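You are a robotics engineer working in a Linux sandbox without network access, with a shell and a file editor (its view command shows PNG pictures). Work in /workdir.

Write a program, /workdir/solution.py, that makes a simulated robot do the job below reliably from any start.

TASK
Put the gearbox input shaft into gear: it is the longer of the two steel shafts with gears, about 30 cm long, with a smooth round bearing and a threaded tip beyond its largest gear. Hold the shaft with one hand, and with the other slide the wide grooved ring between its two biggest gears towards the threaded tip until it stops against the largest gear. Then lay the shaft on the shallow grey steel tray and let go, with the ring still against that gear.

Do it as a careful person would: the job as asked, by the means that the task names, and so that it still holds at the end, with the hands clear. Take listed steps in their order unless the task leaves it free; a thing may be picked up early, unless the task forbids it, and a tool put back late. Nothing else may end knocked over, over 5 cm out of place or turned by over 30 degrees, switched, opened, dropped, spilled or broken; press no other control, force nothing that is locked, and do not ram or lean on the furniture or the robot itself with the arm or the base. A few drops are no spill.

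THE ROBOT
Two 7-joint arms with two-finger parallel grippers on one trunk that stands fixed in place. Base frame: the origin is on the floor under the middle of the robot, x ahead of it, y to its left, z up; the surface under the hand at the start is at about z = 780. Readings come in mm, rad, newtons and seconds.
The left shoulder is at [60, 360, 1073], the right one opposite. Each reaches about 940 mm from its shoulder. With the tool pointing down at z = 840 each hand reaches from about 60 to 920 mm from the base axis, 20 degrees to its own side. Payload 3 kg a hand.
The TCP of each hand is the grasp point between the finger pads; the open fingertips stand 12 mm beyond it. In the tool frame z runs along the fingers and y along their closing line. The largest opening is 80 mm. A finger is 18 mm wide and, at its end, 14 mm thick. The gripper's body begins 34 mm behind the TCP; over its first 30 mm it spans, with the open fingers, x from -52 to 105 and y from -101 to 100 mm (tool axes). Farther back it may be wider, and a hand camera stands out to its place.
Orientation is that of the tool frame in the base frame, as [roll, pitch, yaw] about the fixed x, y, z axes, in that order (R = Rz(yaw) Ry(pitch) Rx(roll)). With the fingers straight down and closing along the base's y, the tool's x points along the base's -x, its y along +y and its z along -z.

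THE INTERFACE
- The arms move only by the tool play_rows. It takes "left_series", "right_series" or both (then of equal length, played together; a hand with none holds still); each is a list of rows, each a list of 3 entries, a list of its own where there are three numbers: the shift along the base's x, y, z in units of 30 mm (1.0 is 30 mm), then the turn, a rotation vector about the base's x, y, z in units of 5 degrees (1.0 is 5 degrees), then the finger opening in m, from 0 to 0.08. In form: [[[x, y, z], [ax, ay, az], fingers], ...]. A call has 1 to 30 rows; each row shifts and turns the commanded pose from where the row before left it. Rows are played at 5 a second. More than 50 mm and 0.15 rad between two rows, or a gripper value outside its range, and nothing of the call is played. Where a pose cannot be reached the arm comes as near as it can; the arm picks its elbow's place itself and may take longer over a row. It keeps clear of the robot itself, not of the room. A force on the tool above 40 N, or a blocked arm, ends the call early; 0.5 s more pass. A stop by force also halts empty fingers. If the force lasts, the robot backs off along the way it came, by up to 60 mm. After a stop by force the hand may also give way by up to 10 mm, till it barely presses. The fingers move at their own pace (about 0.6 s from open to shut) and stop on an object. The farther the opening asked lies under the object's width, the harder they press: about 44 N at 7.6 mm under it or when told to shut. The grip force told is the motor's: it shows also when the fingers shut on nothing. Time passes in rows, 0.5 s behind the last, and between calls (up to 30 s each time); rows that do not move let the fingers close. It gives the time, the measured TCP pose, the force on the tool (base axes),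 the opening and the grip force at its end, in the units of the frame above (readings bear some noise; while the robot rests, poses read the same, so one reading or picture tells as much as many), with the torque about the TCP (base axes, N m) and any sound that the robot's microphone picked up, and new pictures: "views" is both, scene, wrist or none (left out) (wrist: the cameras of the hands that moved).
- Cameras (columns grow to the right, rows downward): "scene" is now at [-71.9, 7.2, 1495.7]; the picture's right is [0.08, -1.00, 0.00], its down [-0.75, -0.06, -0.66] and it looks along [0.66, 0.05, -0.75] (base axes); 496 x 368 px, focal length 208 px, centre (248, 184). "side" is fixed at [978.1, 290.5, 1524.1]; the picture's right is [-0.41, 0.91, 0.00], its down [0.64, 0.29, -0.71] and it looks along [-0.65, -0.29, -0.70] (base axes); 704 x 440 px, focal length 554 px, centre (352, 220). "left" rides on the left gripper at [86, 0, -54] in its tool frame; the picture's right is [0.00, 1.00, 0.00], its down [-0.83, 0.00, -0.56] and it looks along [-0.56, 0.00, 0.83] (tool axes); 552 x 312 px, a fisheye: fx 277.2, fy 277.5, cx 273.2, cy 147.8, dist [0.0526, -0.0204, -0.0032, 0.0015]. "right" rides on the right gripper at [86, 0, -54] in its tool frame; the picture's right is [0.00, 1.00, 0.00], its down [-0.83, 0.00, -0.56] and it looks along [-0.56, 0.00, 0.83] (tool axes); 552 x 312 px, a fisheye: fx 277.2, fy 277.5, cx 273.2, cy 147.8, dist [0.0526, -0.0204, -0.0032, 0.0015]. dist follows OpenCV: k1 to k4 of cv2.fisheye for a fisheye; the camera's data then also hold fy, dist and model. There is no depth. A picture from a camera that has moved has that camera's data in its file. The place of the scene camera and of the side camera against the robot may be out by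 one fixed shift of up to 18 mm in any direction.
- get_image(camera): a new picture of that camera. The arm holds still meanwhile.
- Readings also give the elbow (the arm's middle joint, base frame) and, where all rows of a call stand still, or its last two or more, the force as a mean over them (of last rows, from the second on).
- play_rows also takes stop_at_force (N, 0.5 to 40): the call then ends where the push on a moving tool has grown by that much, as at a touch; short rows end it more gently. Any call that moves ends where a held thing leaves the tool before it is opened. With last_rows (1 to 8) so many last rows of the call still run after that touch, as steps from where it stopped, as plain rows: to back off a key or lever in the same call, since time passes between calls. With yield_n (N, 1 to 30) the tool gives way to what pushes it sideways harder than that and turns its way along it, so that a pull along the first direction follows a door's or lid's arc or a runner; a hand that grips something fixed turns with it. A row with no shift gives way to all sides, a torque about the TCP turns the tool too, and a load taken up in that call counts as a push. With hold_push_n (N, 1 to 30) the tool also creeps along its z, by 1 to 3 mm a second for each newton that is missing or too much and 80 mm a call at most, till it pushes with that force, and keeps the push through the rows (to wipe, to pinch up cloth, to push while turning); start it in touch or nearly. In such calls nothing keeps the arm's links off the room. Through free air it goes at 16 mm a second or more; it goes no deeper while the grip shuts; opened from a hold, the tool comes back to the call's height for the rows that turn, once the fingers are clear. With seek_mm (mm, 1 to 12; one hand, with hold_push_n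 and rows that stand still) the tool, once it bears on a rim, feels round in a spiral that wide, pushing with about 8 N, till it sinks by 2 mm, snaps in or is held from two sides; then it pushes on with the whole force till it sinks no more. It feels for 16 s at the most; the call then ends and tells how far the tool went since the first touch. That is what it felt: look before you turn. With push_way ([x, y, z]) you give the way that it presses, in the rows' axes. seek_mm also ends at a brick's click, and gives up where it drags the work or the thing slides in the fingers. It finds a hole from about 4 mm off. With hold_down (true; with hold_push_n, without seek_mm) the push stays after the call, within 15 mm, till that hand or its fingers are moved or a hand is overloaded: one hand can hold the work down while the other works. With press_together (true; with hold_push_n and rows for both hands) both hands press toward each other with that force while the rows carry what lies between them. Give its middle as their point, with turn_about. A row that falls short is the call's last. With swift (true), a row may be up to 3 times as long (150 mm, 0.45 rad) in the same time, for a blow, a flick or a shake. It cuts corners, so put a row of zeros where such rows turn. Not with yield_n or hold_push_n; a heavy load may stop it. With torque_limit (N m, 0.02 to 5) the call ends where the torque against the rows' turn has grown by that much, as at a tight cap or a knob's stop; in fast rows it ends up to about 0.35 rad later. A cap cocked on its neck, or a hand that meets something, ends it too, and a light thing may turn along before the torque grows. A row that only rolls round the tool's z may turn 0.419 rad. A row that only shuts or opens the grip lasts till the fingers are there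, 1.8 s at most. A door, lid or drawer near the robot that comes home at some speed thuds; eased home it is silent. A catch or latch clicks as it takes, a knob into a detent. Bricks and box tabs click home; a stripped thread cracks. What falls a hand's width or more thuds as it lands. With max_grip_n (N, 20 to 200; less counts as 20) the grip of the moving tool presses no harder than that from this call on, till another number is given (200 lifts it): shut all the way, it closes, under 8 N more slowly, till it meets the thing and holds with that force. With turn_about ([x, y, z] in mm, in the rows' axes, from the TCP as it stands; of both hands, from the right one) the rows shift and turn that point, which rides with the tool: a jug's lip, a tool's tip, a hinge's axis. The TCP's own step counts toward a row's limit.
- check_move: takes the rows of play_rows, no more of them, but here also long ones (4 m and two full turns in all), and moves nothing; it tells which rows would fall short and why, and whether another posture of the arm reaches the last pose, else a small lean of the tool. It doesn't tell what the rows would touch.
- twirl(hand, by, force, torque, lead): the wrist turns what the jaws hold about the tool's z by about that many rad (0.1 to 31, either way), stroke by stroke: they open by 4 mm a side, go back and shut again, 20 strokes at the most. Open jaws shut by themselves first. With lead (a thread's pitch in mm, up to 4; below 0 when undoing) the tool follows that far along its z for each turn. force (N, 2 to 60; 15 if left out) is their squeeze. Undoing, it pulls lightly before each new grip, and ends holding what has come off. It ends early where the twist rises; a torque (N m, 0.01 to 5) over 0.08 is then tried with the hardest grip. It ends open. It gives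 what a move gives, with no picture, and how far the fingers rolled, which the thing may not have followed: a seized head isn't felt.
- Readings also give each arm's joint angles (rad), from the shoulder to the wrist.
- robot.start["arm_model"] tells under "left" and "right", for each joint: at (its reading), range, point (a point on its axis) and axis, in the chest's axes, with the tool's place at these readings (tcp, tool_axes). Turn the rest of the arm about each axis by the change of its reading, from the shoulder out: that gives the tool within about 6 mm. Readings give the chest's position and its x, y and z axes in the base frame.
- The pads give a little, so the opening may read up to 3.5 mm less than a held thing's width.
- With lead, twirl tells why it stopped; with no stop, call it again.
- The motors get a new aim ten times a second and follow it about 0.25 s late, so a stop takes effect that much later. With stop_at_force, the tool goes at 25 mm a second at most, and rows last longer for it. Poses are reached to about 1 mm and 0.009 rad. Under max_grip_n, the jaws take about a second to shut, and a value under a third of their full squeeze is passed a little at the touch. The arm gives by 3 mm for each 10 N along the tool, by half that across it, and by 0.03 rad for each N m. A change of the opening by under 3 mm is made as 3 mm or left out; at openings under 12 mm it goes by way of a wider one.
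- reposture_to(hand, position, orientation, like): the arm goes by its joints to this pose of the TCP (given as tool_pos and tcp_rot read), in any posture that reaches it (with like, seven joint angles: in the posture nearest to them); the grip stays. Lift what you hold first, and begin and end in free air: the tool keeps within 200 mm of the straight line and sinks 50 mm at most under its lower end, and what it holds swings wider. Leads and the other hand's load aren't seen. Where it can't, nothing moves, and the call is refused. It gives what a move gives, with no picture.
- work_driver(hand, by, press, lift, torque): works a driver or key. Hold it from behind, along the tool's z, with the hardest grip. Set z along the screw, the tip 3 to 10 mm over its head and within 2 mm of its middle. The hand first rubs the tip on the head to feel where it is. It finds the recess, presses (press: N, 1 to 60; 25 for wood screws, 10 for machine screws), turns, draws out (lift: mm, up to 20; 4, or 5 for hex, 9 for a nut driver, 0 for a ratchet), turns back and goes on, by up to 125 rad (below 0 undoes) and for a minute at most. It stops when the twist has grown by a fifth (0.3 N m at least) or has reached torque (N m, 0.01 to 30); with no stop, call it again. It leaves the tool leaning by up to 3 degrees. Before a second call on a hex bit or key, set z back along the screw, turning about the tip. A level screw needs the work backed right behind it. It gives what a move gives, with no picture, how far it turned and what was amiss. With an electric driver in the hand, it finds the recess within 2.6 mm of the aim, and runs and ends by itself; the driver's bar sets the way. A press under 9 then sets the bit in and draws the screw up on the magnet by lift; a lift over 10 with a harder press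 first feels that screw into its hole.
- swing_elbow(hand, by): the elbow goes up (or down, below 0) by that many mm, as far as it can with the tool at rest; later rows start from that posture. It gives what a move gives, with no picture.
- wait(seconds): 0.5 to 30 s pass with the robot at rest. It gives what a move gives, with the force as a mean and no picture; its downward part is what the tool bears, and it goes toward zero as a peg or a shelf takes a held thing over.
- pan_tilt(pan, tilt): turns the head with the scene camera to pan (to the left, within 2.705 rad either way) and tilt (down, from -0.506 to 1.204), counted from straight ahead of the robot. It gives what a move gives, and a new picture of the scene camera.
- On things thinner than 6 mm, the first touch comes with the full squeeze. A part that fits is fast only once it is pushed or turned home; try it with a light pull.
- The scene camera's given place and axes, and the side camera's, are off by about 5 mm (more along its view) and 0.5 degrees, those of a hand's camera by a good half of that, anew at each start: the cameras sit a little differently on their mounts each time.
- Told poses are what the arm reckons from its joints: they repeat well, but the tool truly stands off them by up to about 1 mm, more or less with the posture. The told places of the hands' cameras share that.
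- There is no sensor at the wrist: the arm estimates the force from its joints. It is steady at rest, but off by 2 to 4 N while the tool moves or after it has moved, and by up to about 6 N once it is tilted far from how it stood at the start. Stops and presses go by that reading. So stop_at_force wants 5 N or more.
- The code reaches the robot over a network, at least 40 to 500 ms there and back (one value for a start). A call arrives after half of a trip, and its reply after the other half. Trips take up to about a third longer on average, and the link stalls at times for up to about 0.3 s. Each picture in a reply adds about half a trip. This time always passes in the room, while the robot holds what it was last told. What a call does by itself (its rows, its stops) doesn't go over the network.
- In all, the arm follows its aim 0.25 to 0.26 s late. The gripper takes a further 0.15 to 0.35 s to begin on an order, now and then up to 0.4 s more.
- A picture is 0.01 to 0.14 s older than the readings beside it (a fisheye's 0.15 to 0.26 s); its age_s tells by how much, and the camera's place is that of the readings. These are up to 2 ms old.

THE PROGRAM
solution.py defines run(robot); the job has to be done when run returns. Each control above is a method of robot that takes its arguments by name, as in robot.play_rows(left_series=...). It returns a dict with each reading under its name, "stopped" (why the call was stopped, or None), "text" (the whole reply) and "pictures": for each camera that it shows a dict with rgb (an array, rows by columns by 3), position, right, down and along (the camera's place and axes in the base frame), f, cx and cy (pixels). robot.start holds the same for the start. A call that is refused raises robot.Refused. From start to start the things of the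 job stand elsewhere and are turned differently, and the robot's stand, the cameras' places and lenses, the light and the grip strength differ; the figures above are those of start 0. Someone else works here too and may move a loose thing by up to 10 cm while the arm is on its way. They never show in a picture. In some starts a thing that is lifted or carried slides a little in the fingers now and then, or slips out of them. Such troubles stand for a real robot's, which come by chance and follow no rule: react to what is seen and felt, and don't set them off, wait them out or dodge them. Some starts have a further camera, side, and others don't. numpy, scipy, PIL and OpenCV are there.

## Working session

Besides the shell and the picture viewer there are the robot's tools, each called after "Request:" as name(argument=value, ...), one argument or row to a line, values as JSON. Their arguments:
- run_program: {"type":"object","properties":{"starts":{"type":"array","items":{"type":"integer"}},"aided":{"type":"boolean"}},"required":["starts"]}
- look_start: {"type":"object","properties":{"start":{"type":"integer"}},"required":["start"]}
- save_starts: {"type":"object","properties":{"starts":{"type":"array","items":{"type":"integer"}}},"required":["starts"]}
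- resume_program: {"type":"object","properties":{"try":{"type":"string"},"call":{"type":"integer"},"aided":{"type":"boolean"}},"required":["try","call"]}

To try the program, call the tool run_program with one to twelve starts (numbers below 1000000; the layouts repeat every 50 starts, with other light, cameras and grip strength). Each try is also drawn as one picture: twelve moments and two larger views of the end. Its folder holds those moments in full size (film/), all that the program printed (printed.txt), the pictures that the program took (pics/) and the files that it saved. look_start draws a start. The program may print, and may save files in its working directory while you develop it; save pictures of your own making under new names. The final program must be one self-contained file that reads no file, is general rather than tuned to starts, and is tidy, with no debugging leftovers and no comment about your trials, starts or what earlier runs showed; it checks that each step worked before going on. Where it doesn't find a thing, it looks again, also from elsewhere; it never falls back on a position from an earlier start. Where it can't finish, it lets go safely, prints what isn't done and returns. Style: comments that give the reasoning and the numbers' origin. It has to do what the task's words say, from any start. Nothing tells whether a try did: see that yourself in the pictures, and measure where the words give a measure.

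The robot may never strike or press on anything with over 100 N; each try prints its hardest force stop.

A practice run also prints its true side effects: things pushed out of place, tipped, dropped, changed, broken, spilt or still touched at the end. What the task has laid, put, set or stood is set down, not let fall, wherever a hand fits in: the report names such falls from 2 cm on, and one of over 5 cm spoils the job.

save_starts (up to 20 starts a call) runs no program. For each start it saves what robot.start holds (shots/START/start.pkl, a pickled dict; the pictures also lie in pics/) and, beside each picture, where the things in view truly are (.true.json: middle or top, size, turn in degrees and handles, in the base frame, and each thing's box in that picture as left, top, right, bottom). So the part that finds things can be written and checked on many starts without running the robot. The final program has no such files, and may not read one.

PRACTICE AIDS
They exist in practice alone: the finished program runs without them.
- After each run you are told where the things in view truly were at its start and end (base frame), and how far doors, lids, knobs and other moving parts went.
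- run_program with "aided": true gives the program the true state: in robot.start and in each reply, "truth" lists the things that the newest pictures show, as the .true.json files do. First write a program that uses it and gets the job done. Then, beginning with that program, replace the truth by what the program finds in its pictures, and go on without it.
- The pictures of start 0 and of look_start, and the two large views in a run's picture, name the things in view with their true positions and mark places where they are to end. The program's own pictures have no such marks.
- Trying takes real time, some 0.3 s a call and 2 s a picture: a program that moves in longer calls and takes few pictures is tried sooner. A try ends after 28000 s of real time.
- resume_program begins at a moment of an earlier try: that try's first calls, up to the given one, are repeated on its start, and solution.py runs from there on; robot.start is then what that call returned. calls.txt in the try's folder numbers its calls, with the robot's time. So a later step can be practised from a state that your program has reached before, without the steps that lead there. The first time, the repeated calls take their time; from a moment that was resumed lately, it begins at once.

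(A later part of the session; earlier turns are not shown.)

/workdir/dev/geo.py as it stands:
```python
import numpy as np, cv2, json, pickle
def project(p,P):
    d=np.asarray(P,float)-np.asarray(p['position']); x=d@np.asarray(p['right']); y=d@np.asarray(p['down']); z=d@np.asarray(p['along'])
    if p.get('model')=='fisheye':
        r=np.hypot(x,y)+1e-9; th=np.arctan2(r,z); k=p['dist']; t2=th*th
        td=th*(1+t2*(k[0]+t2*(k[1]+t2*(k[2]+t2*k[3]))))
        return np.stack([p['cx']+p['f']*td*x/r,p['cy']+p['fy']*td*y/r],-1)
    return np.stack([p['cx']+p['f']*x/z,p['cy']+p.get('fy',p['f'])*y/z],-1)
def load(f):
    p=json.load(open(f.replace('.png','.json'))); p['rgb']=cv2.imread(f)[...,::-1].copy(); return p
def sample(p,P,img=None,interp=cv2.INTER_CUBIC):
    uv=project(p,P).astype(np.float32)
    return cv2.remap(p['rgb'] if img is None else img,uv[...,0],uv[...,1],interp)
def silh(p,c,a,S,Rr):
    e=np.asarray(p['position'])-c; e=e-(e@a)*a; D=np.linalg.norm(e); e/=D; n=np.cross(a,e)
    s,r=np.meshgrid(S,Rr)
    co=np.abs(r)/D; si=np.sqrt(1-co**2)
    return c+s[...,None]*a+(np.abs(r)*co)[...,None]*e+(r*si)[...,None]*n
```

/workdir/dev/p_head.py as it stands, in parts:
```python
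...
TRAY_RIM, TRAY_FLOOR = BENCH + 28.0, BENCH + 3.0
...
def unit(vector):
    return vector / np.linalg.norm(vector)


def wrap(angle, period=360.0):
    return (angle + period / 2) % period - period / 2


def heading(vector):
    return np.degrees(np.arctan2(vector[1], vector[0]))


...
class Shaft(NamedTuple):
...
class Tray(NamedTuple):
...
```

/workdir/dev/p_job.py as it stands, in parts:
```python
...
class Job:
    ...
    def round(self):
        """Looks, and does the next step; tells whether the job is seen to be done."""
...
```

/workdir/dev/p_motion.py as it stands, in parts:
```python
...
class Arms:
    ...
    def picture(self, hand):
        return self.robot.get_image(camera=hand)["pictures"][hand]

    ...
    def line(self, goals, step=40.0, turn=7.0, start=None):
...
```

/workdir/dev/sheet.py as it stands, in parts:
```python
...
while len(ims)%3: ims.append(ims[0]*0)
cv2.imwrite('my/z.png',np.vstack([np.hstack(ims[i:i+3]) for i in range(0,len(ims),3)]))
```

Request:
run_program(
  starts=[52,54,55,57,58,60,63,64],
  aided=true,
)

```text
start 52: the program ran to its end; ended at 180 s after 96 calls; force stops 0; side effects: none; picture: runs/020_start52/film.png
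truly, at the start (base frame, mm): input shaft middle [540.0, -153.0, 815.0], turned -90.0 degrees; synchro sleeve middle [496.0, -153.0, 820.0], slid to 0.0 (shut -5.0, open 5.0); steel parts tray middle [568.0, 162.0, 794.0], turned -47.0 degrees; fourth gear middle [474.0, -152.0, 823.0], turned to 0.5 degrees (shut 0.0, open 360.0); ball bearing middle [454.0, -152.0, 826.0], turned -90.0 degrees; spacer collar middle [442.0, -151.0, 827.0], turned -90.0 degrees; third gear middle [516.0, -153.0, 818.0], turned to 0.2 degrees (shut 0.0, open 360.0)
truly, at the end (base frame, mm): input shaft middle [548.0, 139.0, 828.0], turned 132.0 degrees; synchro sleeve middle [583.0, 173.0, 825.0], slid to 5.0 (shut -5.0, open 5.0); steel parts tray middle [568.0, 162.0, 794.0], turned -47.0 degrees; third gear middle [565.0, 156.0, 826.0], turned to -1.7 degrees (shut 0.0, open 360.0); fourth gear middle [596.0, 185.0, 824.0], turned to 1.8 degrees (shut 0.0, open 360.0); ball bearing middle [610.0, 199.0, 823.0], turned 132.0 degrees; spacer collar middle [619.0, 207.0, 822.0], turned 132.0 degrees
truly, parts that move: synchro sleeve slides from -5 (shut) to 5 (open) mm: 0 at the start, 0 to 5 on the way, 5 at the end; fourth gear turns from 0 (shut) to 360 (open) degrees: 0.5 at the start, 0.2 to 2.9 on the way, 1.8 at the end; third gear turns from 0 (shut) to 360 (open) degrees: 0.2 at the start, -1.7 to 0.3 on the way, -1.7 at the end
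Done: the shaft lies on the tray with the ring against the largest gear.

start 54: the program ran to its end; ended at 260 s after 133 calls; force stops 0; side effects: none; picture: runs/020_start54/film.png
truly, at the start (base frame, mm): input shaft middle [590.0, -153.0, 815.0], turned -90.0 degrees; synchro sleeve middle [546.0, -153.0, 820.0], slid to 0.0 (shut -5.0, open 5.0); steel parts tray middle [654.0, 254.0, 794.0], turned 172.0 degrees; spacer collar middle [492.0, -151.0, 827.0], turned -90.0 degrees; ball bearing middle [504.0, -152.0, 826.0], turned -90.0 degrees; fourth gear middle [524.0, -152.0, 823.0], turned to 0.5 degrees (shut 0.0, open 360.0); third gear middle [566.0, -153.0, 818.0], turned to 0.2 degrees (shut 0.0, open 360.0)
truly, at the end (base frame, mm): input shaft middle [618.0, 248.0, 822.0], turned 96.0 degrees; synchro sleeve middle [667.0, 253.0, 823.0], slid to 5.0 (shut -5.0, open 5.0); steel parts tray middle [654.0, 247.0, 794.0], turned 173.0 degrees; third gear middle [642.0, 251.0, 822.0], turned to -6.7 degrees (shut 0.0, open 360.0); fourth gear middle [684.0, 255.0, 823.0], turned to 2.6 degrees (shut 0.0, open 360.0); ball bearing middle [704.0, 257.0, 823.0], turned 96.0 degrees; spacer collar middle [716.0, 259.0, 823.0], turned 96.0 degrees
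truly, parts that move: synchro sleeve slides from -5 (shut) to 5 (open) mm: 0 at the start, 0 to 5 on the way, 5 at the end; fourth gear turns from 0 (shut) to 360 (open) degrees: 0.5 at the start, -0 to 3.2 on the way, 2.6 at the end; third gear turns from 0 (shut) to 360 (open) degrees: 0.2 at the start, -6.8 to 0.2 on the way, -6.7 at the end
Starting over: the shaft slipped from the left hand.
Done: the shaft lies on the tray with the ring against the largest gear.

start 55: the program ran to its end; ended at 198 s after 92 calls; force stops 0; side effects: none; picture: runs/020_start55/film.png
truly, at the start (base frame, mm): input shaft middle [540.0, -203.0, 815.0], turned -90.0 degrees; synchro sleeve middle [496.0, -203.0, 820.0], slid to 0.0 (shut -5.0, open 5.0); steel parts tray middle [622.0, 264.0, 794.0], turned -180.0 degrees; third gear middle [516.0, -203.0, 818.0], turned to 0.2 degrees (shut 0.0, open 360.0); fourth gear middle [474.0, -202.0, 823.0], turned to 0.5 degrees (shut 0.0, open 360.0); ball bearing middle [454.0, -202.0, 826.0], turned -90.0 degrees; spacer collar middle [442.0, -201.0, 827.0], turned -90.0 degrees; flange bolt middle [903.0, 84.0, 786.0], turned 5.0 degrees; flange bolt middle [941.0, 117.0, 786.0], turned -30.0 degrees; flange bolt middle [937.0, 59.0, 786.0], turned 70.0 degrees; flange bolt middle [968.0, 94.0, 786.0], turned 20.0 degrees; long shift fork middle [921.0, 326.0, 807.0], turned -4.0 degrees; wire brush middle [735.0, 490.0, 800.0], turned -86.0 degrees
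truly, at the end (base frame, mm): input shaft middle [587.0, 267.0, 822.0], turned 91.0 degrees; synchro sleeve middle [636.0, 267.0, 823.0], slid to 5.0 (shut -5.0, open 5.0); steel parts tray middle [622.0, 264.0, 794.0], turned -180.0 degrees; third gear middle [611.0, 267.0, 822.0], turned to -2.7 degrees (shut 0.0, open 360.0); fourth gear middle [653.0, 267.0, 823.0], turned to 2.2 degrees (shut 0.0, open 360.0); ball bearing middle [674.0, 267.0, 823.0], turned 91.0 degrees; spacer collar middle [686.0, 267.0, 823.0], turned 91.0 degrees
truly, parts that move: synchro sleeve slides from -5 (shut) to 5 (open) mm: 0 at the start, 0 to 5 on the way, 5 at the end; third gear turns from 0 (shut) to 360 (open) degrees: 0.2 at the start, -3.3 to 1.2 on the way, -2.7 at the end; fourth gear turns from 0 (shut) to 360 (open) degrees: 0.5 at the start, 0.3 to 2.9 on the way, 2.2 at the end
Done: the shaft lies on the tray with the ring against the largest gear.

start 57: the program ran to its end; ended at 242 s after 134 calls; force stops 0; side effects: none; picture: runs/020_start57/film.png
truly, at the start (base frame, mm): input shaft middle [490.0, -103.0, 815.0], turned -90.0 degrees; synchro sleeve middle [446.0, -102.0, 820.0], slid to 0.0 (shut -5.0, open 5.0); steel parts tray middle [567.0, 262.0, 794.0], turned -99.0 degrees; third gear middle [466.0, -103.0, 818.0], turned to 0.2 degrees (shut 0.0, open 360.0); fourth gear middle [424.0, -102.0, 823.0], turned to 0.5 degrees (shut 0.0, open 360.0); ball bearing middle [404.0, -102.0, 826.0], turned -90.0 degrees; spacer collar middle [392.0, -101.0, 827.0], turned -90.0 degrees; flange bolt middle [853.0, 184.0, 786.0], turned 5.0 degrees; wire brush middle [685.0, 590.0, 800.0], turned -86.0 degrees
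truly, at the end (base frame, mm): input shaft middle [559.0, 226.0, 822.0], turned 172.0 degrees; synchro sleeve middle [566.0, 275.0, 823.0], slid to 5.0 (shut -5.0, open 5.0); steel parts tray middle [567.0, 262.0, 794.0], turned -99.0 degrees; third gear middle [562.0, 250.0, 822.0], turned to -2.3 degrees (shut 0.0, open 360.0); fourth gear middle [568.0, 292.0, 823.0], turned to 2.2 degrees (shut 0.0, open 360.0); ball bearing middle [571.0, 312.0, 823.0], turned 172.0 degrees; spacer collar middle [573.0, 324.0, 823.0], turned 172.0 degrees
truly, parts that move: synchro sleeve slides from -5 (shut) to 5 (open) mm: 0 at the start, 0 to 5 on the way, 5 at the end; third gear turns from 0 (shut) to 360 (open) degrees: 0.2 at the start, -2.7 to 0.3 on the way, -2.3 at the end; fourth gear turns from 0 (shut) to 360 (open) degrees: 0.5 at the start, 0.3 to 2.7 on the way, 2.2 at the end
Starting over: the shaft slipped from the right hand.
Done: the shaft lies on the tray with the ring against the largest gear.

start 58: the program ran to its end; ended at 174 s after 93 calls; force stops 0; side effects: none; picture: runs/020_start58/film.png
truly, at the start (base frame, mm): input shaft middle [540.0, -153.0, 815.0], turned -90.0 degrees; synchro sleeve middle [496.0, -153.0, 820.0], slid to 0.0 (shut -5.0, open 5.0); steel parts tray middle [577.0, 191.0, 794.0], turned 23.0 degrees; ball bearing middle [454.0, -152.0, 826.0], turned -90.0 degrees; spacer collar middle [442.0, -151.0, 827.0], turned -90.0 degrees; fourth gear middle [474.0, -152.0, 823.0], turned to 0.5 degrees (shut 0.0, open 360.0); third gear middle [516.0, -153.0, 818.0], turned to 0.2 degrees (shut 0.0, open 360.0); flange bolt middle [903.0, 134.0, 786.0], turned 5.0 degrees; wire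 brush middle [735.0, 540.0, 800.0], turned -86.0 degrees; flange bolt middle [941.0, 167.0, 786.0], turned -30.0 degrees; long shift fork middle [921.0, 376.0, 807.0], turned -4.0 degrees; flange bolt middle [937.0, 109.0, 786.0], turned 70.0 degrees; flange bolt middle [969.0, 144.0, 786.0], turned 20.0 degrees
truly, at the end (base frame, mm): input shaft middle [545.0, 180.0, 822.0], turned 114.0 degrees; synchro sleeve middle [590.0, 200.0, 823.0], slid to 5.0 (shut -5.0, open 5.0); steel parts tray middle [577.0, 191.0, 794.0], turned 23.0 degrees; third gear middle [567.0, 190.0, 822.0], turned to -1.4 degrees (shut 0.0, open 360.0); fourth gear middle [606.0, 206.0, 823.0], turned to 2.4 degrees (shut 0.0, open 360.0); ball bearing middle [624.0, 214.0, 823.0], turned 114.0 degrees
truly, parts that move: synchro sleeve slides from -5 (shut) to 5 (open) mm: 0 at the start, 0 to 5 on the way, 5 at the end; fourth gear turns from 0 (shut) to 360 (open) degrees: 0.5 at the start, 0.5 to 2.8 on the way, 2.4 at the end; third gear turns from 0 (shut) to 360 (open) degrees: 0.2 at the start, -1.5 to 0.7 on the way, -1.4 at the end
Done: the shaft lies on the tray with the ring against the largest gear.

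start 60: the program ran to its end; ended at 190 s after 93 calls; force stops 0; side effects: none; picture: runs/020_start60/film.png
truly, at the start (base frame, mm): input shaft middle [540.0, -103.0, 815.0], turned -90.0 degrees; synchro sleeve middle [496.0, -103.0, 820.0], slid to 0.0 (shut -5.0, open 5.0); steel parts tray middle [571.0, 287.0, 794.0], turned 27.0 degrees; third gear middle [516.0, -103.0, 818.0], turned to 0.2 degrees (shut 0.0, open 360.0); fourth gear middle [474.0, -102.0, 823.0], turned to 0.5 degrees (shut 0.0, open 360.0); ball bearing middle [454.0, -102.0, 826.0], turned -90.0 degrees; spacer collar middle [442.0, -101.0, 827.0], turned -90.0 degrees
truly, at the end (base frame, mm): input shaft middle [540.0, 273.0, 822.0], turned 118.0 degrees; synchro sleeve middle [584.0, 296.0, 823.0], slid to 5.0 (shut -5.0, open 5.0); steel parts tray middle [571.0, 287.0, 794.0], turned 27.0 degrees; third gear middle [562.0, 285.0, 822.0], turned to -0.2 degrees (shut 0.0, open 360.0); fourth gear middle [599.0, 304.0, 823.0], turned to 2.0 degrees (shut 0.0, open 360.0); ball bearing middle [617.0, 313.0, 823.0], turned 118.0 degrees
truly, parts that move: synchro sleeve slides from -5 (shut) to 5 (open) mm: 0 at the start, 0 to 5 on the way, 5 at the end; third gear turns from 0 (shut) to 360 (open) degrees: 0.2 at the start, -0.2 to 0.2 on the way, -0.2 at the end; fourth gear turns from 0 (shut) to 360 (open) degrees: 0.5 at the start, 0.5 to 2.7 on the way, 2 at the end
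Done: the shaft lies on the tray with the ring against the largest gear.

start 63: the program ran to its end; ended at 178 s after 91 calls; force stops 0; side effects: none; picture: runs/020_start63/film.png
truly, at the start (base frame, mm): input shaft middle [490.0, -153.0, 815.0], turned -90.0 degrees; synchro sleeve middle [446.0, -152.0, 820.0], slid to 0.0 (shut -5.0, open 5.0); steel parts tray middle [503.0, 229.0, 794.0], turned -88.0 degrees; third gear middle [466.0, -153.0, 818.0], turned to 0.2 degrees (shut 0.0, open 360.0); fourth gear middle [424.0, -152.0, 823.0], turned to 0.5 degrees (shut 0.0, open 360.0); ball bearing middle [404.0, -152.0, 826.0], turned -90.0 degrees; spacer collar middle [392.0, -151.0, 827.0], turned -90.0 degrees
truly, at the end (base frame, mm): input shaft middle [503.0, 192.0, 822.0], turned -177.0 degrees; synchro sleeve middle [500.0, 241.0, 823.0], slid to 5.0 (shut -5.0, open 5.0); steel parts tray middle [503.0, 229.0, 794.0], turned -88.0 degrees; fourth gear middle [499.0, 258.0, 823.0], turned to 1.9 degrees (shut 0.0, open 360.0); ball bearing middle [498.0, 278.0, 823.0], turned -177.0 degrees; third gear middle [501.0, 216.0, 822.0], turned to -3.6 degrees (shut 0.0, open 360.0); spacer collar middle [498.0, 290.0, 823.0], turned -177.0 degrees
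truly, parts that move: synchro sleeve slides from -5 (shut) to 5 (open) mm: 0 at the start, 0 to 5 on the way, 5 at the end; third gear turns from 0 (shut) to 360 (open) degrees: 0.2 at the start, -3.6 to 0.2 on the way, -3.6 at the end; fourth gear turns from 0 (shut) to 360 (open) degrees: 0.5 at the start, 0.4 to 2.1 on the way, 1.9 at the end
Done: the shaft lies on the tray with the ring against the largest gear.

start 64: the program ran to its end; ended at 181 s after 92 calls; force stops 0; side effects: none; picture: runs/020_start64/film.png
truly, at the start (base frame, mm): input shaft middle [540.0, -153.0, 815.0], turned -90.0 degrees; synchro sleeve middle [496.0, -153.0, 820.0], slid to 0.0 (shut -5.0, open 5.0); steel parts tray middle [667.0, 263.0, 794.0], turned -17.0 degrees; fourth gear middle [474.0, -152.0, 823.0], turned to 0.5 degrees (shut 0.0, open 360.0); ball bearing middle [454.0, -152.0, 826.0], turned -90.0 degrees; spacer collar middle [442.0, -151.0, 827.0], turned -90.0 degrees; third gear middle [516.0, -153.0, 818.0], turned to 0.2 degrees (shut 0.0, open 360.0); wire brush middle [735.0, 540.0, 800.0], turned -86.0 degrees
truly, at the end (base frame, mm): input shaft middle [632.0, 267.0, 822.0], turned 85.0 degrees; synchro sleeve middle [681.0, 263.0, 823.0], slid to 5.0 (shut -5.0, open 5.0); steel parts tray middle [667.0, 263.0, 794.0], turned -17.0 degrees; third gear middle [656.0, 265.0, 822.0], turned to -0.4 degrees (shut 0.0, open 360.0); fourth gear middle [698.0, 262.0, 823.0], turned to 2.1 degrees (shut 0.0, open 360.0); ball bearing middle [718.0, 260.0, 823.0], turned 85.0 degrees; spacer collar middle [730.0, 259.0, 823.0], turned 85.0 degrees
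truly, parts that move: synchro sleeve slides from -5 (shut) to 5 (open) mm: 0 at the start, 0 to 5 on the way, 5 at the end; fourth gear turns from 0 (shut) to 360 (open) degrees: 0.5 at the start, 0.1 to 2.7 on the way, 2.1 at the end; third gear turns from 0 (shut) to 360 (open) degrees: 0.2 at the start, -0.4 to 0.2 on the way, -0.4 at the end
Done: the shaft lies on the tray with the ring against the largest gear.
```

```bash
cd /workdir; for s in 54 57; do echo == $s; sed -n '/carry_to_tray\/grip/,$p' runs/020_start$s/trace.txt | sed 's/ j\[[^]]*\]//g' | grep -v "swing" | cut -c1-330 | head -42; done
```

```text
== 54
66 carry_to_tray/grip/set_fingers/follow t124.2 l[460.6, -154.4, 829.0] F[0.5, -1.3, -1.5] w26.5/22.1 r[711.2, -161.3, 798.4] F[-0.2, 0.5, 1.4] w18.2/22.3
67 carry_to_tray/plan_carry/can_follow every row is in reach
68 carry_to_tray/follow t131.0 l[544.8, -29.3, 828.0] F[0.5, 0.6, -5.4] w26.3/21.5 r[695.9, -230.5, 831.9] F[0.7, 1.5, -7.3] w18.2/21.4
69 carry_to_tray/follow t137.7 l[667.3, 104.4, 857.1] F[-0.9, -0.3, -11.1] w26.3/22.3 r[573.7, -128.9, 857.2] F[-0.3, -2.3, -8.0] w18.2/21.4
70 carry_to_tray/follow t143.0 l[732.7, 231.3, 858.2] F[-1.1, 1.1, 0.2] w0.0/13.0 r[492.0, 156.0, 856.9] F[-1.6, -0.3, -8.8] w18.2/21.8 stopped in row 21 (left hand): the held thing left the tool; the commanded pose is now the measured one
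71 set_down/shift/follow t144.4 r[491.7, 156.2, 855.5] F[-3.0, -0.8, -7.5] w18.2/22.0
72 set_down/shift/follow t145.9 r[491.4, 156.3, 853.8] F[-3.0, -0.3, -6.9] w18.2/22.5
73 set_down/shift/follow t147.3 r[490.9, 156.5, 851.6] F[-4.1, -0.6, -6.7] w18.2/22.1
74 set_down/shift/follow t148.8 r[491.0, 155.9, 849.6] F[-6.7, -0.8, -6.5] w18.2/21.6
75 set_down/shift/follow t150.2 r[490.8, 156.4, 848.6] F[-7.1, -0.6, -4.5] w18.2/22.1
76 set_down/shift/follow t151.7 r[490.6, 157.3, 847.6] F[-6.2, 0.0, -3.0] w18.2/22.3
77 set_down/shift/follow t153.1 r[490.9, 157.7, 846.5] F[-6.3, 0.4, -2.3] w18.2/21.9
78 set_down/shift/follow t154.6 r[491.8, 157.7, 844.5] F[-4.2, 2.6, -2.2] w18.2/22.3
79 set_down/shift/follow t156.0 r[492.1, 157.3, 842.2] F[-3.0, 3.1, -2.4] w18.2/22.1
80 set_down/shift/follow t157.5 r[492.1, 157.4, 842.2] F[-5.2, 0.1, 2.3] w18.2/22.7
81 set_fingers/follow t160.8 l[732.5, 231.3, 858.2] F[-1.1, 1.0, 0.5] w50.4/0.1 r[492.2, 157.4, 842.2] F[-0.5, 0.0, -0.7] w50.2/0.0
82 shift/follow t163.0 l[731.9, 231.3, 917.8] F[-0.7, -0.1, 0.2] w50.4/0.1 r[491.9, 155.8, 897.2] F[1.4, 0.1, 0.3] w50.2/0.1
83 shift/follow t165.1 l[731.9, 231.3, 950.1] F[-0.6, 0.5, 0.2] w80.1/0.0 r[491.9, 155.9, 949.7] F[-0.4, -1.1, 0.1] w80.1/0.0
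84 find_shaft/look_at/park/shift/follow t166.9 l[731.9, 351.2, 980.1] F[-1.5, -0.4, 0.6] w80.1/0.0 r[491.5, 36.3, 980.2] F[0.1, -1.0, -0.4] w80.1/0.0
88 find_shaft/look_at/picture T [654.0, 241.0, 823.0] [0.93, 0.38, 0.01] 5.0 [654.0, 247.0] 173.0
91 find_shaft/look_at/picture T [654.0, 241.0, 823.0] [0.93, 0.38, 0.01] 5.0 [654.0, 247.0] 173.0
94 find_tray/survey/picture T [654.0, 241.0, 823.0] [0.93, 0.38, 0.01] 5.0 [654.0, 247.0] 173.0
96 find_tray/survey/picture T [654.0, 241.0, 823.0] [0.93, 0.38, 0.01] 5.0 [654.0, 247.0] 173.0
101 carry_to_tray/hover/can_reach/can_follow every row is in reach
102 carry_to_tray/hover/move/follow t204.2 l[722.9, 268.5, 908.8] F[-1.3, -1.7, -1.3] w80.1/0.1 r[488.2, 172.9, 906.6] F[0.6, -1.1, -0.3] w80.1/0.1
103 carry_to_tray/hover/picture T [654.0, 241.0, 823.0] [0.93, 0.38, 0.01] 5.0 [654.0, 247.0] 173.0
104 carry_to_tray/hover/picture T [654.0, 241.0, 823.0] [0.93, 0.38, 0.01] 5.0 [654.0, 247.0] 173.0
105 carry_to_tray/hover/move/follow t206.1 l[722.3, 269.7, 883.7] F[-0.6, 0.1, -0.1] w80.1/0.0 r[488.5, 173.3, 881.4] F[0.8, -1.2, 0.4] w80.1/0.0
106 carry_to_tray/set_fingers/follow t208.4 l[722.2, 269.7, 883.7] F[-0.6, 0.1, -0.2] w66.0/0.0 r[488.6, 173.3, 881.4] F[0.5, -1.4, 0.1] w60.1/0.1
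107 carry_to_tray/approach/follow t212.0 l[721.8, 268.0, 824.2] F[-1.2, -0.4, -1.0] w66.0/0.0 r[488.0, 172.9, 821.5] F[-1.0, -0.1, 0.2] w60.1/0.0
108 carry_to_tray/approach/follow t213.3 l[722.9, 269.1, 824.3] F[-1.7, 0.3, -1.0] w66.0/0.1 r[488.8, 173.4, 820.9] F[-1.1, 0.1, -0.1] w60.1/0.1
109 carry_to_tray/grip/set_fingers/follow t215.9 l[723.0, 269.2, 824.0] F[-1.6, 0.7, -0.5] w26.8/22.0 r[488.7, 173.5, 820.9] F[-1.4, 0.7, -0.1] w18.2/21.2
110 carry_to_tray/plan_carry/can_follow every row is in reach
111 carry_to_tray/follow t220.6 l[740.7, 254.7, 857.2] F[0.8, -0.8, -11.2] w26.3/21.9 r[488.2, 232.8, 857.7] F[-0.1, 0.1, -7.7] w18.2/22.1
112 carry_to_tray/picture T [667.0, 249.0, 855.0] [1.0, 0.09, 0.0] 5.0 [654.0, 247.0] 173.0
113 carry_to_tray/picture T [667.0, 249.0, 855.0] [1.0, 0.09, 0.0] 5.0 [654.0, 247.0] 173.0
114 carry_to_tray/shift/follow t223.6 l[741.1, 254.2, 826.5] F[1.3, 0.2, -11.2] w26.3/21.7 r[488.7, 232.8, 826.6] F[-1.2, 0.9, -5.7] w18.2/22.4
115 carry_to_tray/let_go/set_down/shift/follow t225.1 l[741.2, 254.2, 825.5] F[1.5, 0.3, -8.1] w26.3/22.2 r[489.0, 233.1, 825.0] F[-1.2, 1.4, -4.0] w18.2/22.2
116 carry_to_tray/let_go/set_down/shift/follow t226.6 l[741.2, 254.2, 825.6] F[-0.8, 0.2, -2.4] w26.3/21.6 r[489.0, 233.1, 824.7] F[-1.1, 1.3, -0.5] w18.2/22.0
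117 carry_to_tray/let_go/set_down/shift/follow t228.0 l[741.2, 254.3, 826.3] F[-3.5, 0.6, 4.6] w26.3/22.3 r[488.5, 233.1, 823.5] F[-0.1, 1.8, 3.0] w18.2/21.6
118 carry_to_tray/let_go/set_fingers/follow t231.5 l[741.1, 254.5, 826.4] F[-0.8, 0.1, 0.1] w50.2/0.0 r[488.5, 232.6, 823.4] F[-0.4, 2.3, -0.2] w50.2/0.0
119 carry_to_tray/let_go/shift/follow t233.8 l[740.2, 254.2, 881.3] F[-0.8, 1.2, -0.8] w50.2/0.1 r[488.7, 232.6, 880.7] F[0.9, 1.2, -2.2] w50.2/0.1
== 57
63 carry_to_tray/grip/set_fingers/follow t117.8 l[366.4, -103.5, 829.5] F[-0.8, -1.1, 0.2] w26.4/40.7 r[618.0, -106.0, 798.1] F[0.1, -1.7, 0.3] w18.0/41.1
64 carry_to_tray/plan_carry/can_follow every row is in reach
65 carry_to_tray/follow t124.5 l[450.0, 22.0, 828.2] F[-1.6, -1.4, -11.4] w26.1/42.0 r[602.4, -177.3, 831.6] F[2.7, 2.0, -7.3] w18.0/41.3
66 carry_to_tray/follow t128.3 l[510.5, 70.3, 857.9] F[-0.2, 1.7, -12.7] w26.1/40.9 r[557.6, -175.6, 858.3] F[0.7, -1.1, 0.2] w0.0/30.5 stopped in row 17 (right hand): the held thing left the tool; the commanded pose is now the measured one
67 set_down/shift/follow t129.7 l[510.9, 70.7, 857.1] F[-2.1, 3.5, -8.6] w26.1/41.1
68 set_down/shift/follow t131.1 l[511.0, 71.2, 855.5] F[-2.7, 4.1, -8.4] w26.1/41.3
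69 set_down/shift/follow t132.5 l[510.7, 71.5, 853.1] F[-2.3, 6.0, -7.9] w26.1/41.2
70 set_down/shift/follow t133.9 l[510.1, 71.3, 851.5] F[-1.5, 5.9, -8.5] w26.1/40.9
71 set_down/shift/follow t135.3 l[510.5, 71.2, 849.2] F[-1.3, 3.2, -8.5] w26.1/41.2
72 set_down/shift/follow t136.7 l[510.5, 71.3, 847.1] F[-1.5, 4.9, -7.7] w26.1/40.7
73 set_down/shift/follow t138.1 l[511.0, 71.2, 845.4] F[-1.8, 5.0, -7.8] w26.1/40.9
74 set_down/shift/follow t139.5 l[510.7, 71.3, 843.2] F[-1.9, 2.9, -8.9] w26.1/40.9
75 set_down/shift/follow t140.9 l[510.7, 71.3, 840.8] F[-1.5, 3.9, -8.0] w26.1/41.1
76 set_down/shift/follow t142.3 l[510.8, 71.4, 839.1] F[-1.7, 5.2, -6.7] w26.1/41.2
77 set_down/shift/follow t143.7 l[510.4, 71.4, 836.6] F[-1.9, 5.4, -7.4] w26.1/40.5
78 set_down/shift/follow t145.1 l[510.6, 71.5, 834.5] F[-2.0, 5.1, -6.7] w26.1/40.7
79 set_down/shift/follow t146.5 l[510.8, 71.4, 832.6] F[-2.4, 5.2, -6.8] w26.1/41.4
80 set_down/shift/follow t147.9 l[511.0, 71.4, 832.4] F[-3.3, 5.9, -2.8] w26.1/40.9
81 set_down/shift/follow t149.3 l[510.8, 71.3, 832.4] F[-3.5, 7.9, 2.3] w26.1/40.6
82 set_fingers/follow t152.7 l[510.6, 71.0, 833.1] F[-1.6, 0.3, 1.5] w50.2/0.0 r[557.8, -175.8, 858.4] F[-0.8, -1.6, 0.0] w50.5/0.1
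83 shift/follow t154.9 l[510.4, 70.3, 887.3] F[-0.5, 1.1, -0.1] w50.2/0.0 r[557.2, -176.2, 918.3] F[0.4, -0.3, -1.3] w50.5/0.0
84 shift/follow t156.9 l[509.7, 70.1, 949.9] F[-2.2, 1.2, 1.0] w80.0/0.1 r[557.5, -175.7, 950.1] F[-2.8, 0.2, -1.6] w80.0/0.1
85 find_shaft/look_at/park/shift/follow t158.7 l[510.3, 190.4, 980.9] F[-1.3, 2.1, 2.1] w80.0/0.0 r[557.4, -296.5, 980.0] F[-0.9, 0.5, -0.5] w80.0/0.0
89 find_shaft/look_at/picture T [522.0, -1.0, 820.0] [-0.2, 0.97, 0.12] 5.0 [567.0, 262.0] -99.0
92 find_shaft/look_at/picture T [522.0, -1.0, 820.0] [-0.2, 0.97, 0.12] 5.0 [567.0, 262.0] -99.0
95 find_tray/survey/picture T [522.0, -1.0, 820.0] [-0.2, 0.97, 0.12] 5.0 [567.0, 262.0] -99.0
97 find_tray/survey/picture T [522.0, -1.0, 820.0] [-0.2, 0.97, 0.12] 5.0 [567.0, 262.0] -99.0
102 carry_to_tray/hover/can_reach/can_follow every row is in reach
103 carry_to_tray/hover/move/follow t187.5 l[507.4, 70.8, 914.6] F[-2.2, 0.0, 0.9] w80.0/0.0 r[557.4, -174.8, 883.9] F[-0.4, -0.3, -0.4] w80.0/0.0
104 carry_to_tray/hover/picture T [522.0, -1.0, 820.0] [-0.2, 0.97, 0.12] 5.0 [567.0, 262.0] -99.0
105 carry_to_tray/hover/picture T [522.0, -1.0, 820.0] [-0.2, 0.97, 0.12] 5.0 [567.0, 262.0] -99.0
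106 carry_to_tray/hover/move/follow t189.1 l[507.4, 71.2, 889.0] F[-1.7, 0.2, 0.5] w80.0/0.1 r[558.0, -175.2, 858.0] F[0.5, -0.6, 0.5] w80.0/0.0
107 carry_to_tray/set_fingers/follow t191.5 l[507.4, 71.2, 889.1] F[-1.7, 0.1, 0.5] w66.1/0.1 r[558.0, -175.3, 858.0] F[0.3, -0.6, 1.5] w60.0/0.0
108 carry_to_tray/approach/follow t195.1 l[507.3, 71.1, 828.9] F[-0.9, 1.9, 0.8] w66.1/0.1 r[558.2, -175.2, 798.7] F[-0.6, 0.1, 0.2] w60.0/0.0
109 carry_to_tray/grip/set_fingers/follow t197.7 l[507.4, 71.1, 829.0] F[-0.1, 2.1, 0.8] w26.4/41.3 r[558.3, -175.2, 798.8] F[-0.1, 0.0, -0.2] w18.0/40.9
110 carry_to_tray/plan_carry/can_follow every row is in reach
111 carry_to_tray/follow t204.6 l[552.4, 245.5, 858.1] F[-2.6, -1.6, -9.5] w26.4/41.0 r[547.3, -6.0, 856.5] F[0.1, 0.9, -8.8] w18.0/40.7
112 carry_to_tray/follow t207.3 l[580.6, 348.6, 857.8] F[-0.3, 0.6, -8.4] w26.1/41.0 r[541.3, 99.5, 856.8] F[-1.6, -3.5, -8.9] w18.0/40.5
113 carry_to_tray/picture T [569.0, 275.0, 856.0] [0.15, 0.99, 0.01] 5.0 [567.0, 262.0] -99.0
114 carry_to_tray/picture T [568.0, 275.0, 856.0] [0.15, 0.99, 0.01] 5.0 [567.0, 262.0] -99.0
115 carry_to_tray/shift/follow t210.2 l[580.8, 348.3, 826.5] F[1.0, 1.4, -9.3] w26.1/41.0 r[541.1, 98.8, 826.3] F[0.2, -1.6, -5.7] w18.0/40.7
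116 carry_to_tray/let_go/set_down/shift/follow t211.6 l[581.2, 348.5, 824.9] F[0.7, 0.8, -8.6] w26.1/41.1 r[541.1, 99.1, 824.8] F[-0.4, -0.8, -5.7] w18.0/41.0
```

```bash
cd /workdir; cat > dev/data.py <<'E'
import pickle,glob,numpy as np,os,sys
exec(open('/workdir/dev/p_head.py').read())
def truth_of(TR):
    t=TR['synchro sleeve']; ax=unit(np.array(t['axis'],float))
    if 'input shaft' in TR and 0: pass
    sh=Shaft(np.array(t['centre'])-ax*t['now'],heading(ax),np.degrees(np.arcsin(ax[2])))
    q=TR.get('steel parts tray'); tr=Tray(np.r_[q['centre'][:2],TRAY_RIM],q['yaw']) if q else None
    return sh,t['now'],tr
def cases(pattern='runs/0[12][0-9]_start*',minrun=15):
    out=[]
    for d in sorted(glob.glob('/workdir/'+pattern)):
        if int(os.path.basename(d)[:3])<minrun or not os.path.exists(d+'/log.pkl'): continue
        L=pickle.load(open(d+'/log.pkl','rb')); TR={}; last=None
        for tag,r in L:
            t=r.get('truth') or []
            for a in (t['things'] if isinstance(t,dict) else t): TR[a['name']]=a
            if 'synchro sleeve' not in TR: 
                last=dict(run=os.path.basename(d),tag=tag,pics=list(r['pictures'].values()),cams=list(r['pictures'])); out.append(last); continue
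            cams=list(r['pictures']); pics=list(r['pictures'].values())
            if last and last['tag']==tag and 'look_at' not in tag and last['cams']==['left'] and cams==['right']:
                last['pics']+=pics; last['cams']+=cams
            else:
                last=dict(run=os.path.basename(d),tag=tag,pics=pics,cams=cams); out.append(last)
            last['shaft'],last['travel'],last['tray']=truth_of(TR)
    return [c for c in out if 'shaft' in c]
E
cat > dev/v1.py <<'E'
exec(open('/workdir/dev/data.py').read())
from geo import *
C=[c for c in cases() if 'look_at' in c['tag']]
print(len(C)); p=C[0]['pics'][0]; print({k:(v if k!='rgb' else v.shape) for k,v in p.items()})
ims=[]
for c in [C[i] for i in (0,1,2,12,13,14)]:
    p=c['pics'][0]; sh=c['shaft']
    P=silh(p,sh.centre,sh.axis,np.arange(-215,125,0.4),np.arange(-48,48,0.4)*1.0)
    ims.append(sample(p,P))
im=np.vstack([np.hstack(ims[i::3]) for i in range(3)])
cv2.imwrite('my/z.png',im[...,::-1])
E
cd dev; sed -i "s#'my/z.png'#'/workdir/my/z.png'#" v1.py; python v1.py
```

```text
95
{'position': array([ 464.6, -209.2, 1035.5]), 'right': array([-0.9998,  0.0194, -0.0014]), 'down': array([0.0185, 0.9697, 0.244 ]), 'along': array([ 0.0061,  0.2439, -0.9698]), 'f': 277.2, 'cx': 273.2, 'cy': 147.8, 'fy': 277.5, 'dist': array([ 0.0526, -0.0204, -0.0032,  0.0015]), 'model': 'fisheye', 'age_s': 0.201, 'rgb': (312, 552, 3)}
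```

View /workdir/my/z.png

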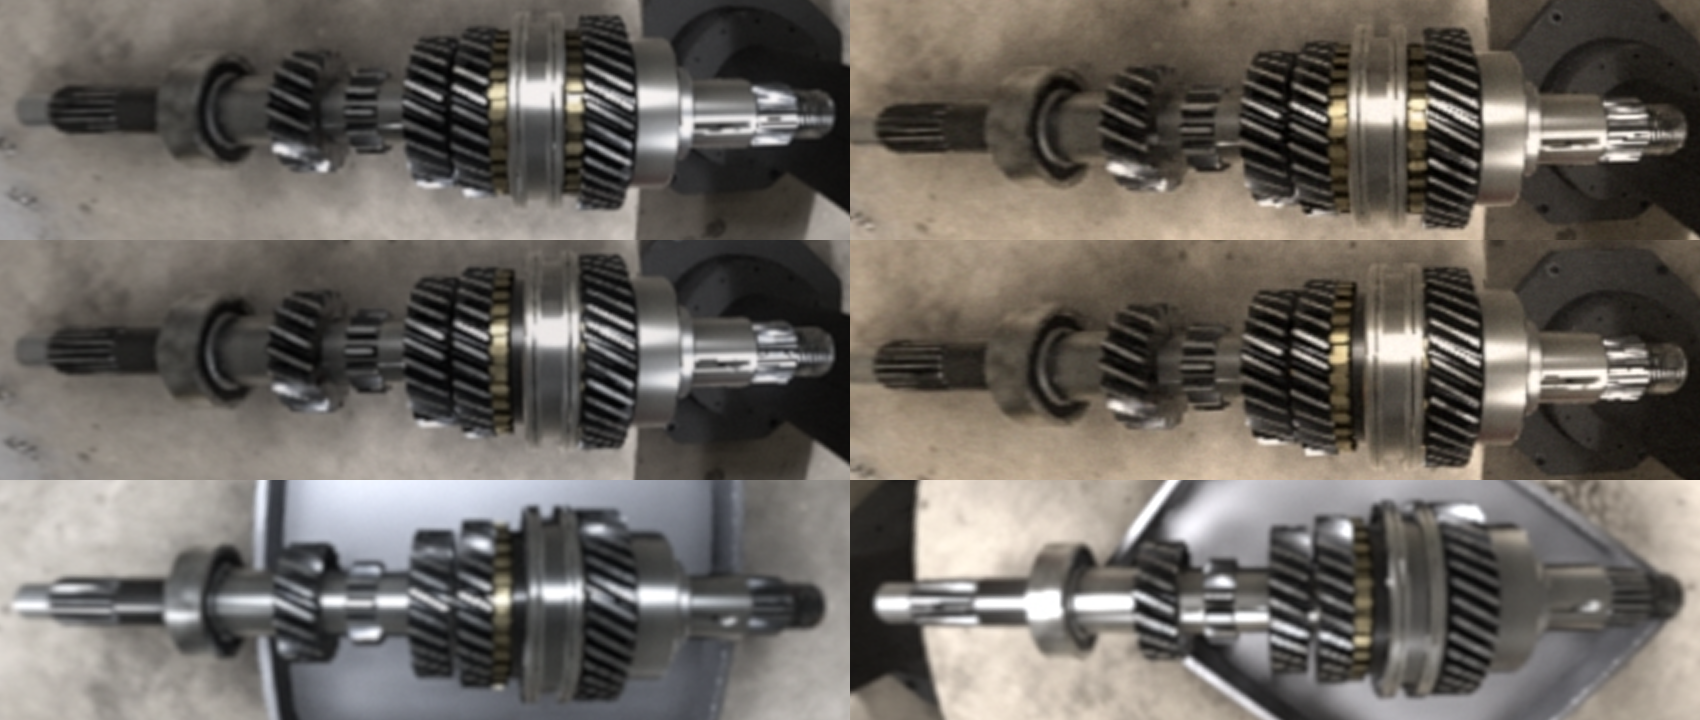

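```bash
cd /workdir; cat > dev/vv.py <<'E'
# experimental vision
def project(picture, points):
    offset = points - picture["position"]
    x, y, z = (offset @ picture[name] for name in ("right", "down", "along"))
    radius = np.hypot(x, y) + 1e-9
    angle = np.arctan2(radius, z)
    scale = angle * np.polyval([*picture["dist"][::-1], 1], angle ** 2) / radius
    return (picture["cx"] + picture["f"] * scale * x) + 1j * (picture["cy"] + picture["fy"] * scale * y)

def sample(image, pixels):
    flat = np.atleast_2d(pixels)
    out = cv2.remap(image, flat.real.astype(np.float32), flat.imag.astype(np.float32), cv2.INTER_LINEAR)
    return out.reshape(pixels.shape + image.shape[2:])

def brightness(picture):
    return np.log(picture["rgb"].mean(axis=2, dtype=np.float32) + 25)

EPS=0.025
def edge_field(image, blur):
    image = cv2.GaussianBlur(image, (0, 0), 0.7)
    dx, dy = (cv2.Sobel(image, cv2.CV_32F, *order, scale=1 / 8) for order in ((1, 0), (0, 1)))
    strength = dx * dx + dy * dy
    field = np.dstack([dy * dy - dx * dx, -2 * dx * dy]) / (strength + EPS ** 2)[..., None]
    return cv2.GaussianBlur(field, (0, 0), blur)

# from,to,radius,helix
PARTS=[(-203,-190,6.0,None),(-190,-165,10.0,0),(-165,-140,10.0,None),(-140,-124,24.0,None),(-124,-97,14.0,None),(-97,-81,23.5,30),
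(-81,-73,14,None),(-73,-62,18,0),(-62,-49,14,None),(-49,-34,28.5,30),(-31,-17,32.5,30),(-16,-10,32.5,None),(-10,10,39.5,None),(15.5,33,38.5,30),(34.5,50.5,30,None),(50.5,58,18,None),(58,82,12.5,None),(82,99,12.5,0),(99,113,9,None)]
def frame(shaft):
    return np.column_stack([shaft.axis, np.cross(shaft.up, shaft.axis), shaft.up])
def shaft_edges(eye, PARTS, step=2.0):
    """local coordinates"""
    dist=np.hypot(*eye[1:]); facing=np.arctan2(eye[2],eye[1])
    S=[];R=[];A=[];H=[];W=[];K=[]
    def add(s,r,a,h,w,k):
        s,a=np.broadcast_arrays(s,a); n=s.size
        S.append(s.ravel());A.append(a.ravel());R.append(np.full(n,r));H.append(np.full(n,h));W.append(np.full(n,w));K.append(np.full(n,k))
    for i,(a,b,r,h) in enumerate(PARTS):
        along=np.arange(a+step/2,b,step)[:,None]
        add(along,r,facing+np.array([-1,1])*np.arccos(r/dist),0,1,3*i)
        add(np.array([[a],[b]]),r,np.arange(0,2*np.pi,step/r),90,0.7,3*i+1)
        if h is not None: add(along,r-1,facing+np.arange(-0.9,0.9,2*step/r),h,0.4,3*i+2)
    S,R,A,H,W,K=map(np.concatenate,(S,R,A,H,W,K))
    P=np.column_stack([S,R*np.cos(A),R*np.sin(A)]); H=np.radians(H)*HAND
    T=np.column_stack([np.cos(H),-np.sin(H)*np.sin(A),np.sin(H)*np.cos(A)])
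    ray=eye-P; ray/=np.linalg.norm(ray,axis=1)[:,None]
    Q=P[:,None]+ray[:,None]*np.arange(2,90,3.)[:,None]
    rad=np.hypot(Q[...,1],Q[...,2]); hid=np.zeros(len(P),bool)
    for a,b,r,h in PARTS: hid|=((Q[...,0]>a-1)&(Q[...,0]<b+1)&(rad<r-1.2)).any(axis=1)
    return P[~hid],T[~hid],W[~hid],K[~hid]
HAND=1
def scorer(pics,shaft,blur,PARTS):
    F=frame(shaft); views=[]
    for p in pics:
        P,T,W,K=shaft_edges((p['position']-shaft.centre)@F,PARTS)
        uv=project(p,shaft.centre+P@F.T); d=project(p,shaft.centre+(P+T)@F.T)-uv
        W=W*((uv.real>2)&(uv.real<549)&(uv.imag>2)&(uv.imag<220))
        w=(d/np.abs(d))**2*W
        views.append((p,edge_field(brightness(p),blur),P,np.column_stack([w.real,w.imag]),W.sum(),K,W))
    def score(s,detail=False):
        F=frame(s)
        if detail: return [((sample(f,project(p,s.centre+P@F.T))*w).sum(1),K,W,project(p,s.centre+P@F.T)) for p,f,P,w,_,K,W in views]
        return sum((sample(f,project(p,s.centre+P@F.T))*w).sum() for p,f,P,w,*_ in views)/sum(v[4] for v in views)
    return score
def fit(pics,shaft,free,PARTS,blurs=(3,1.5,0.7)):
    for blur in blurs:
        score=scorer(pics,shaft,blur,PARTS)
        def mk(v):
            v=np.r_[v,0,0]
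            return Shaft(shaft.centre+[v[0],v[1],v[3]],shaft.yaw+v[2]/2,shaft.tilt+v[4]/2)
        n=5 if free else 3
        r=optimize.minimize(lambda v:-score(mk(v)),np.zeros(n),method='Nelder-Mead',options=dict(initial_simplex=np.vstack([np.zeros(n),np.eye(n)*blur*1.5]),xatol=0.1,fatol=1e-3))
        shaft=mk(r.x)
    return shaft,-r.fun
def err(s,t):
    F=frame(t); return np.r_[(s.centre-t.centre)@F,wrap(s.yaw-t.yaw),s.tilt-t.tilt]
E
cat > dev/v2.py <<'E'
exec(open('/workdir/dev/data.py').read()); exec(open('/workdir/dev/vv.py').read())
import time
np.set_printoptions(precision=1,suppress=True,linewidth=200)
C=[c for c in cases() if 'look_at' in c['tag']]
for HAND in (1,-1):
    print(HAND,[round(fit(c['pics'],c['shaft'],False,PARTS)[1],2) for c in C[:6]])
E
python dev/v2.py
```

```text
1 [np.float64(0.28), np.float64(0.3), np.float64(0.25), np.float64(0.27), np.float64(0.27), np.float64(0.3)]
-1 [np.float64(0.19), np.float64(0.2), np.float64(0.18), np.float64(0.17), np.float64(0.18), np.float64(0.23)]
```

```bash
cd /workdir; cat > dev/v2.py <<'E'
exec(open('/workdir/dev/data.py').read()); exec(open('/workdir/dev/vv.py').read())
import time
np.set_printoptions(precision=1,suppress=True,linewidth=200)
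C=[c for c in cases() if 'look_at' in c['tag']]
t0=time.time(); F=[]
for c in C:
    PP=[(a+c['travel'],b+c['travel'],r,h) if r==39.5 else (a,b,r,h) for a,b,r,h in PARTS]
    s3,sc3=fit(c['pics'],c['shaft'],False,PP); s5,sc5=fit(c['pics'],s3,True,PP,(1.5,0.7))
    F.append((s3,s5,sc3,sc5,err(s3,c['shaft']),err(s5,c['shaft'])))
print(time.time()-t0)
for sel,name in ((lambda c:c['shaft'].tilt>6,'bench'),(lambda c:c['shaft'].tilt<=6,'tray')):
    I=[i for i,c in enumerate(C) if sel(c)]
    for k in (4,5):
        E=np.array([F[i][k] for i in I]); print(name,len(I),'mean',E.mean(0),'sd',E.std(0),'max',np.abs(E).max(0),'score',np.round(100*np.percentile([F[i][k-2] for i in I],[0,50,100])))
# unwrapped average
def radius(s,tr):
    r=np.full(s.shape,8.)
    for a,b,rr,h in PARTS:
        if rr==39.5: a+=tr;b+=tr
        r[(s>=a-1)&(s<=b+1)]=np.maximum(r[(s>=a-1)&(s<=b+1)],rr)
    return r
ims=[]
from geo import silh
for tr,sel in ((0,lambda c:c['shaft'].tilt>6),(5,lambda c:c['shaft'].tilt>6),(5,lambda c:c['shaft'].tilt<=6)):
    acc=[]
    for c,f in zip(C,F):
        if c['travel']!=tr or not sel(c): continue
        p=c['pics'][0]; sh=f[0]
        P=silh(p,sh.centre,sh.axis,np.arange(-215,125,0.2),np.arange(-46,46,0.2))
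        im=sample(p['rgb'],project(p,P)).astype(float); acc.append(im/im.mean((0,1)))
    im=np.clip(np.mean(acc,0)*110,0,255).astype(np.uint8).copy()
    for a,b,r,h in PARTS:
        if r==39.5: a+=tr;b+=tr
        for sg in (-1,1): cv2.line(im,(int((a+215)*5),int((46+sg*r)*5)),(int((b+215)*5),int((46+sg*r)*5)),(255,0,0),1)
    ims.append(im)
cv2.imwrite('my/z.png',np.vstack(ims)[...,::-1])
E
PYTHONPATH=dev python dev/v2.py
```

```text
Traceback (most recent call last):
  File "/workdir/dev/v2.py", line 1, in <module>
    exec(open('/workdir/dev/data.py').read()); exec(open('/workdir/dev/vv.py').read())
    ~~~~^^^^^^^^^^^^^^^^^^^^^^^^^^^^^^^^^^^^^
  File "<string>", line 2, in <module>
  File "<string>", line 15, in <module>
ModuleNotFoundError: No module named 'cv2'
```

View /workdir/my/z.png

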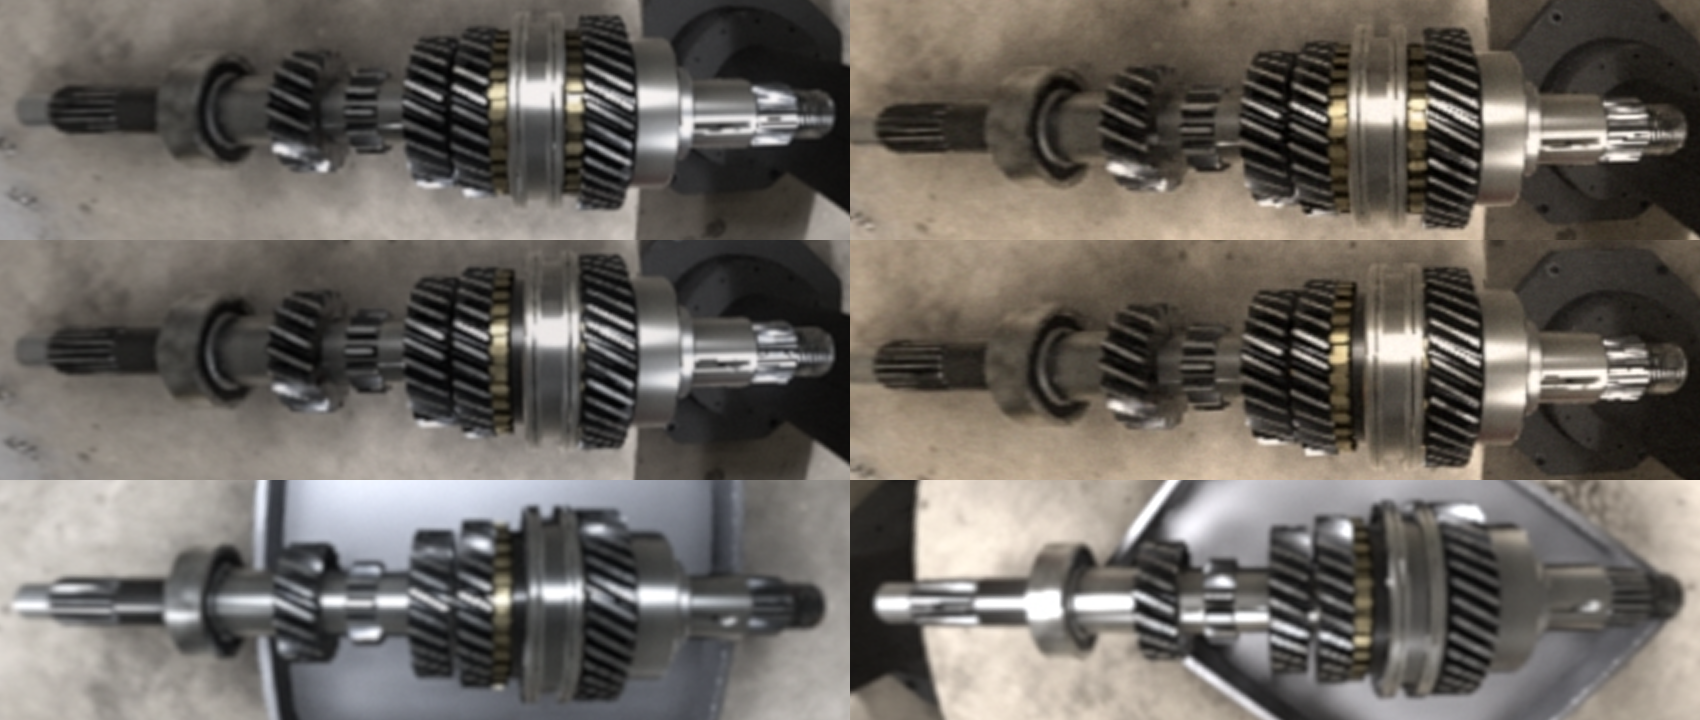

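```bash
cd /workdir; python dev/v2.py
```

```text
15.418391942977905
bench 59 mean [-0.6  1.2  0.1  0.   0. ] sd [1.8 1.5 0.2 0.3 0. ] max [4.1 3.7 0.5 0.6 0. ] score [15. 30. 35.]
bench 59 mean [-0.5  0.4 -4.   0.1  0.3] sd [1.6 1.6 5.  0.2 0.3] max [ 2.6  4.4 11.3  0.6  1. ] score [32. 34. 37.]
tray 36 mean [ 0.7  0.4  0.  -0.   0. ] sd [2.8 2.5 0.1 0.3 0. ] max [6.2 7.1 0.3 0.6 0. ] score [15. 24. 35.]
tray 36 mean [ 0.4 -1.  -6.7  0.1  0.4] sd [1.9 2.7 4.1 0.2 0.3] max [ 4.1  7.8 13.7  0.5  1. ] score [31. 35. 38.]
```

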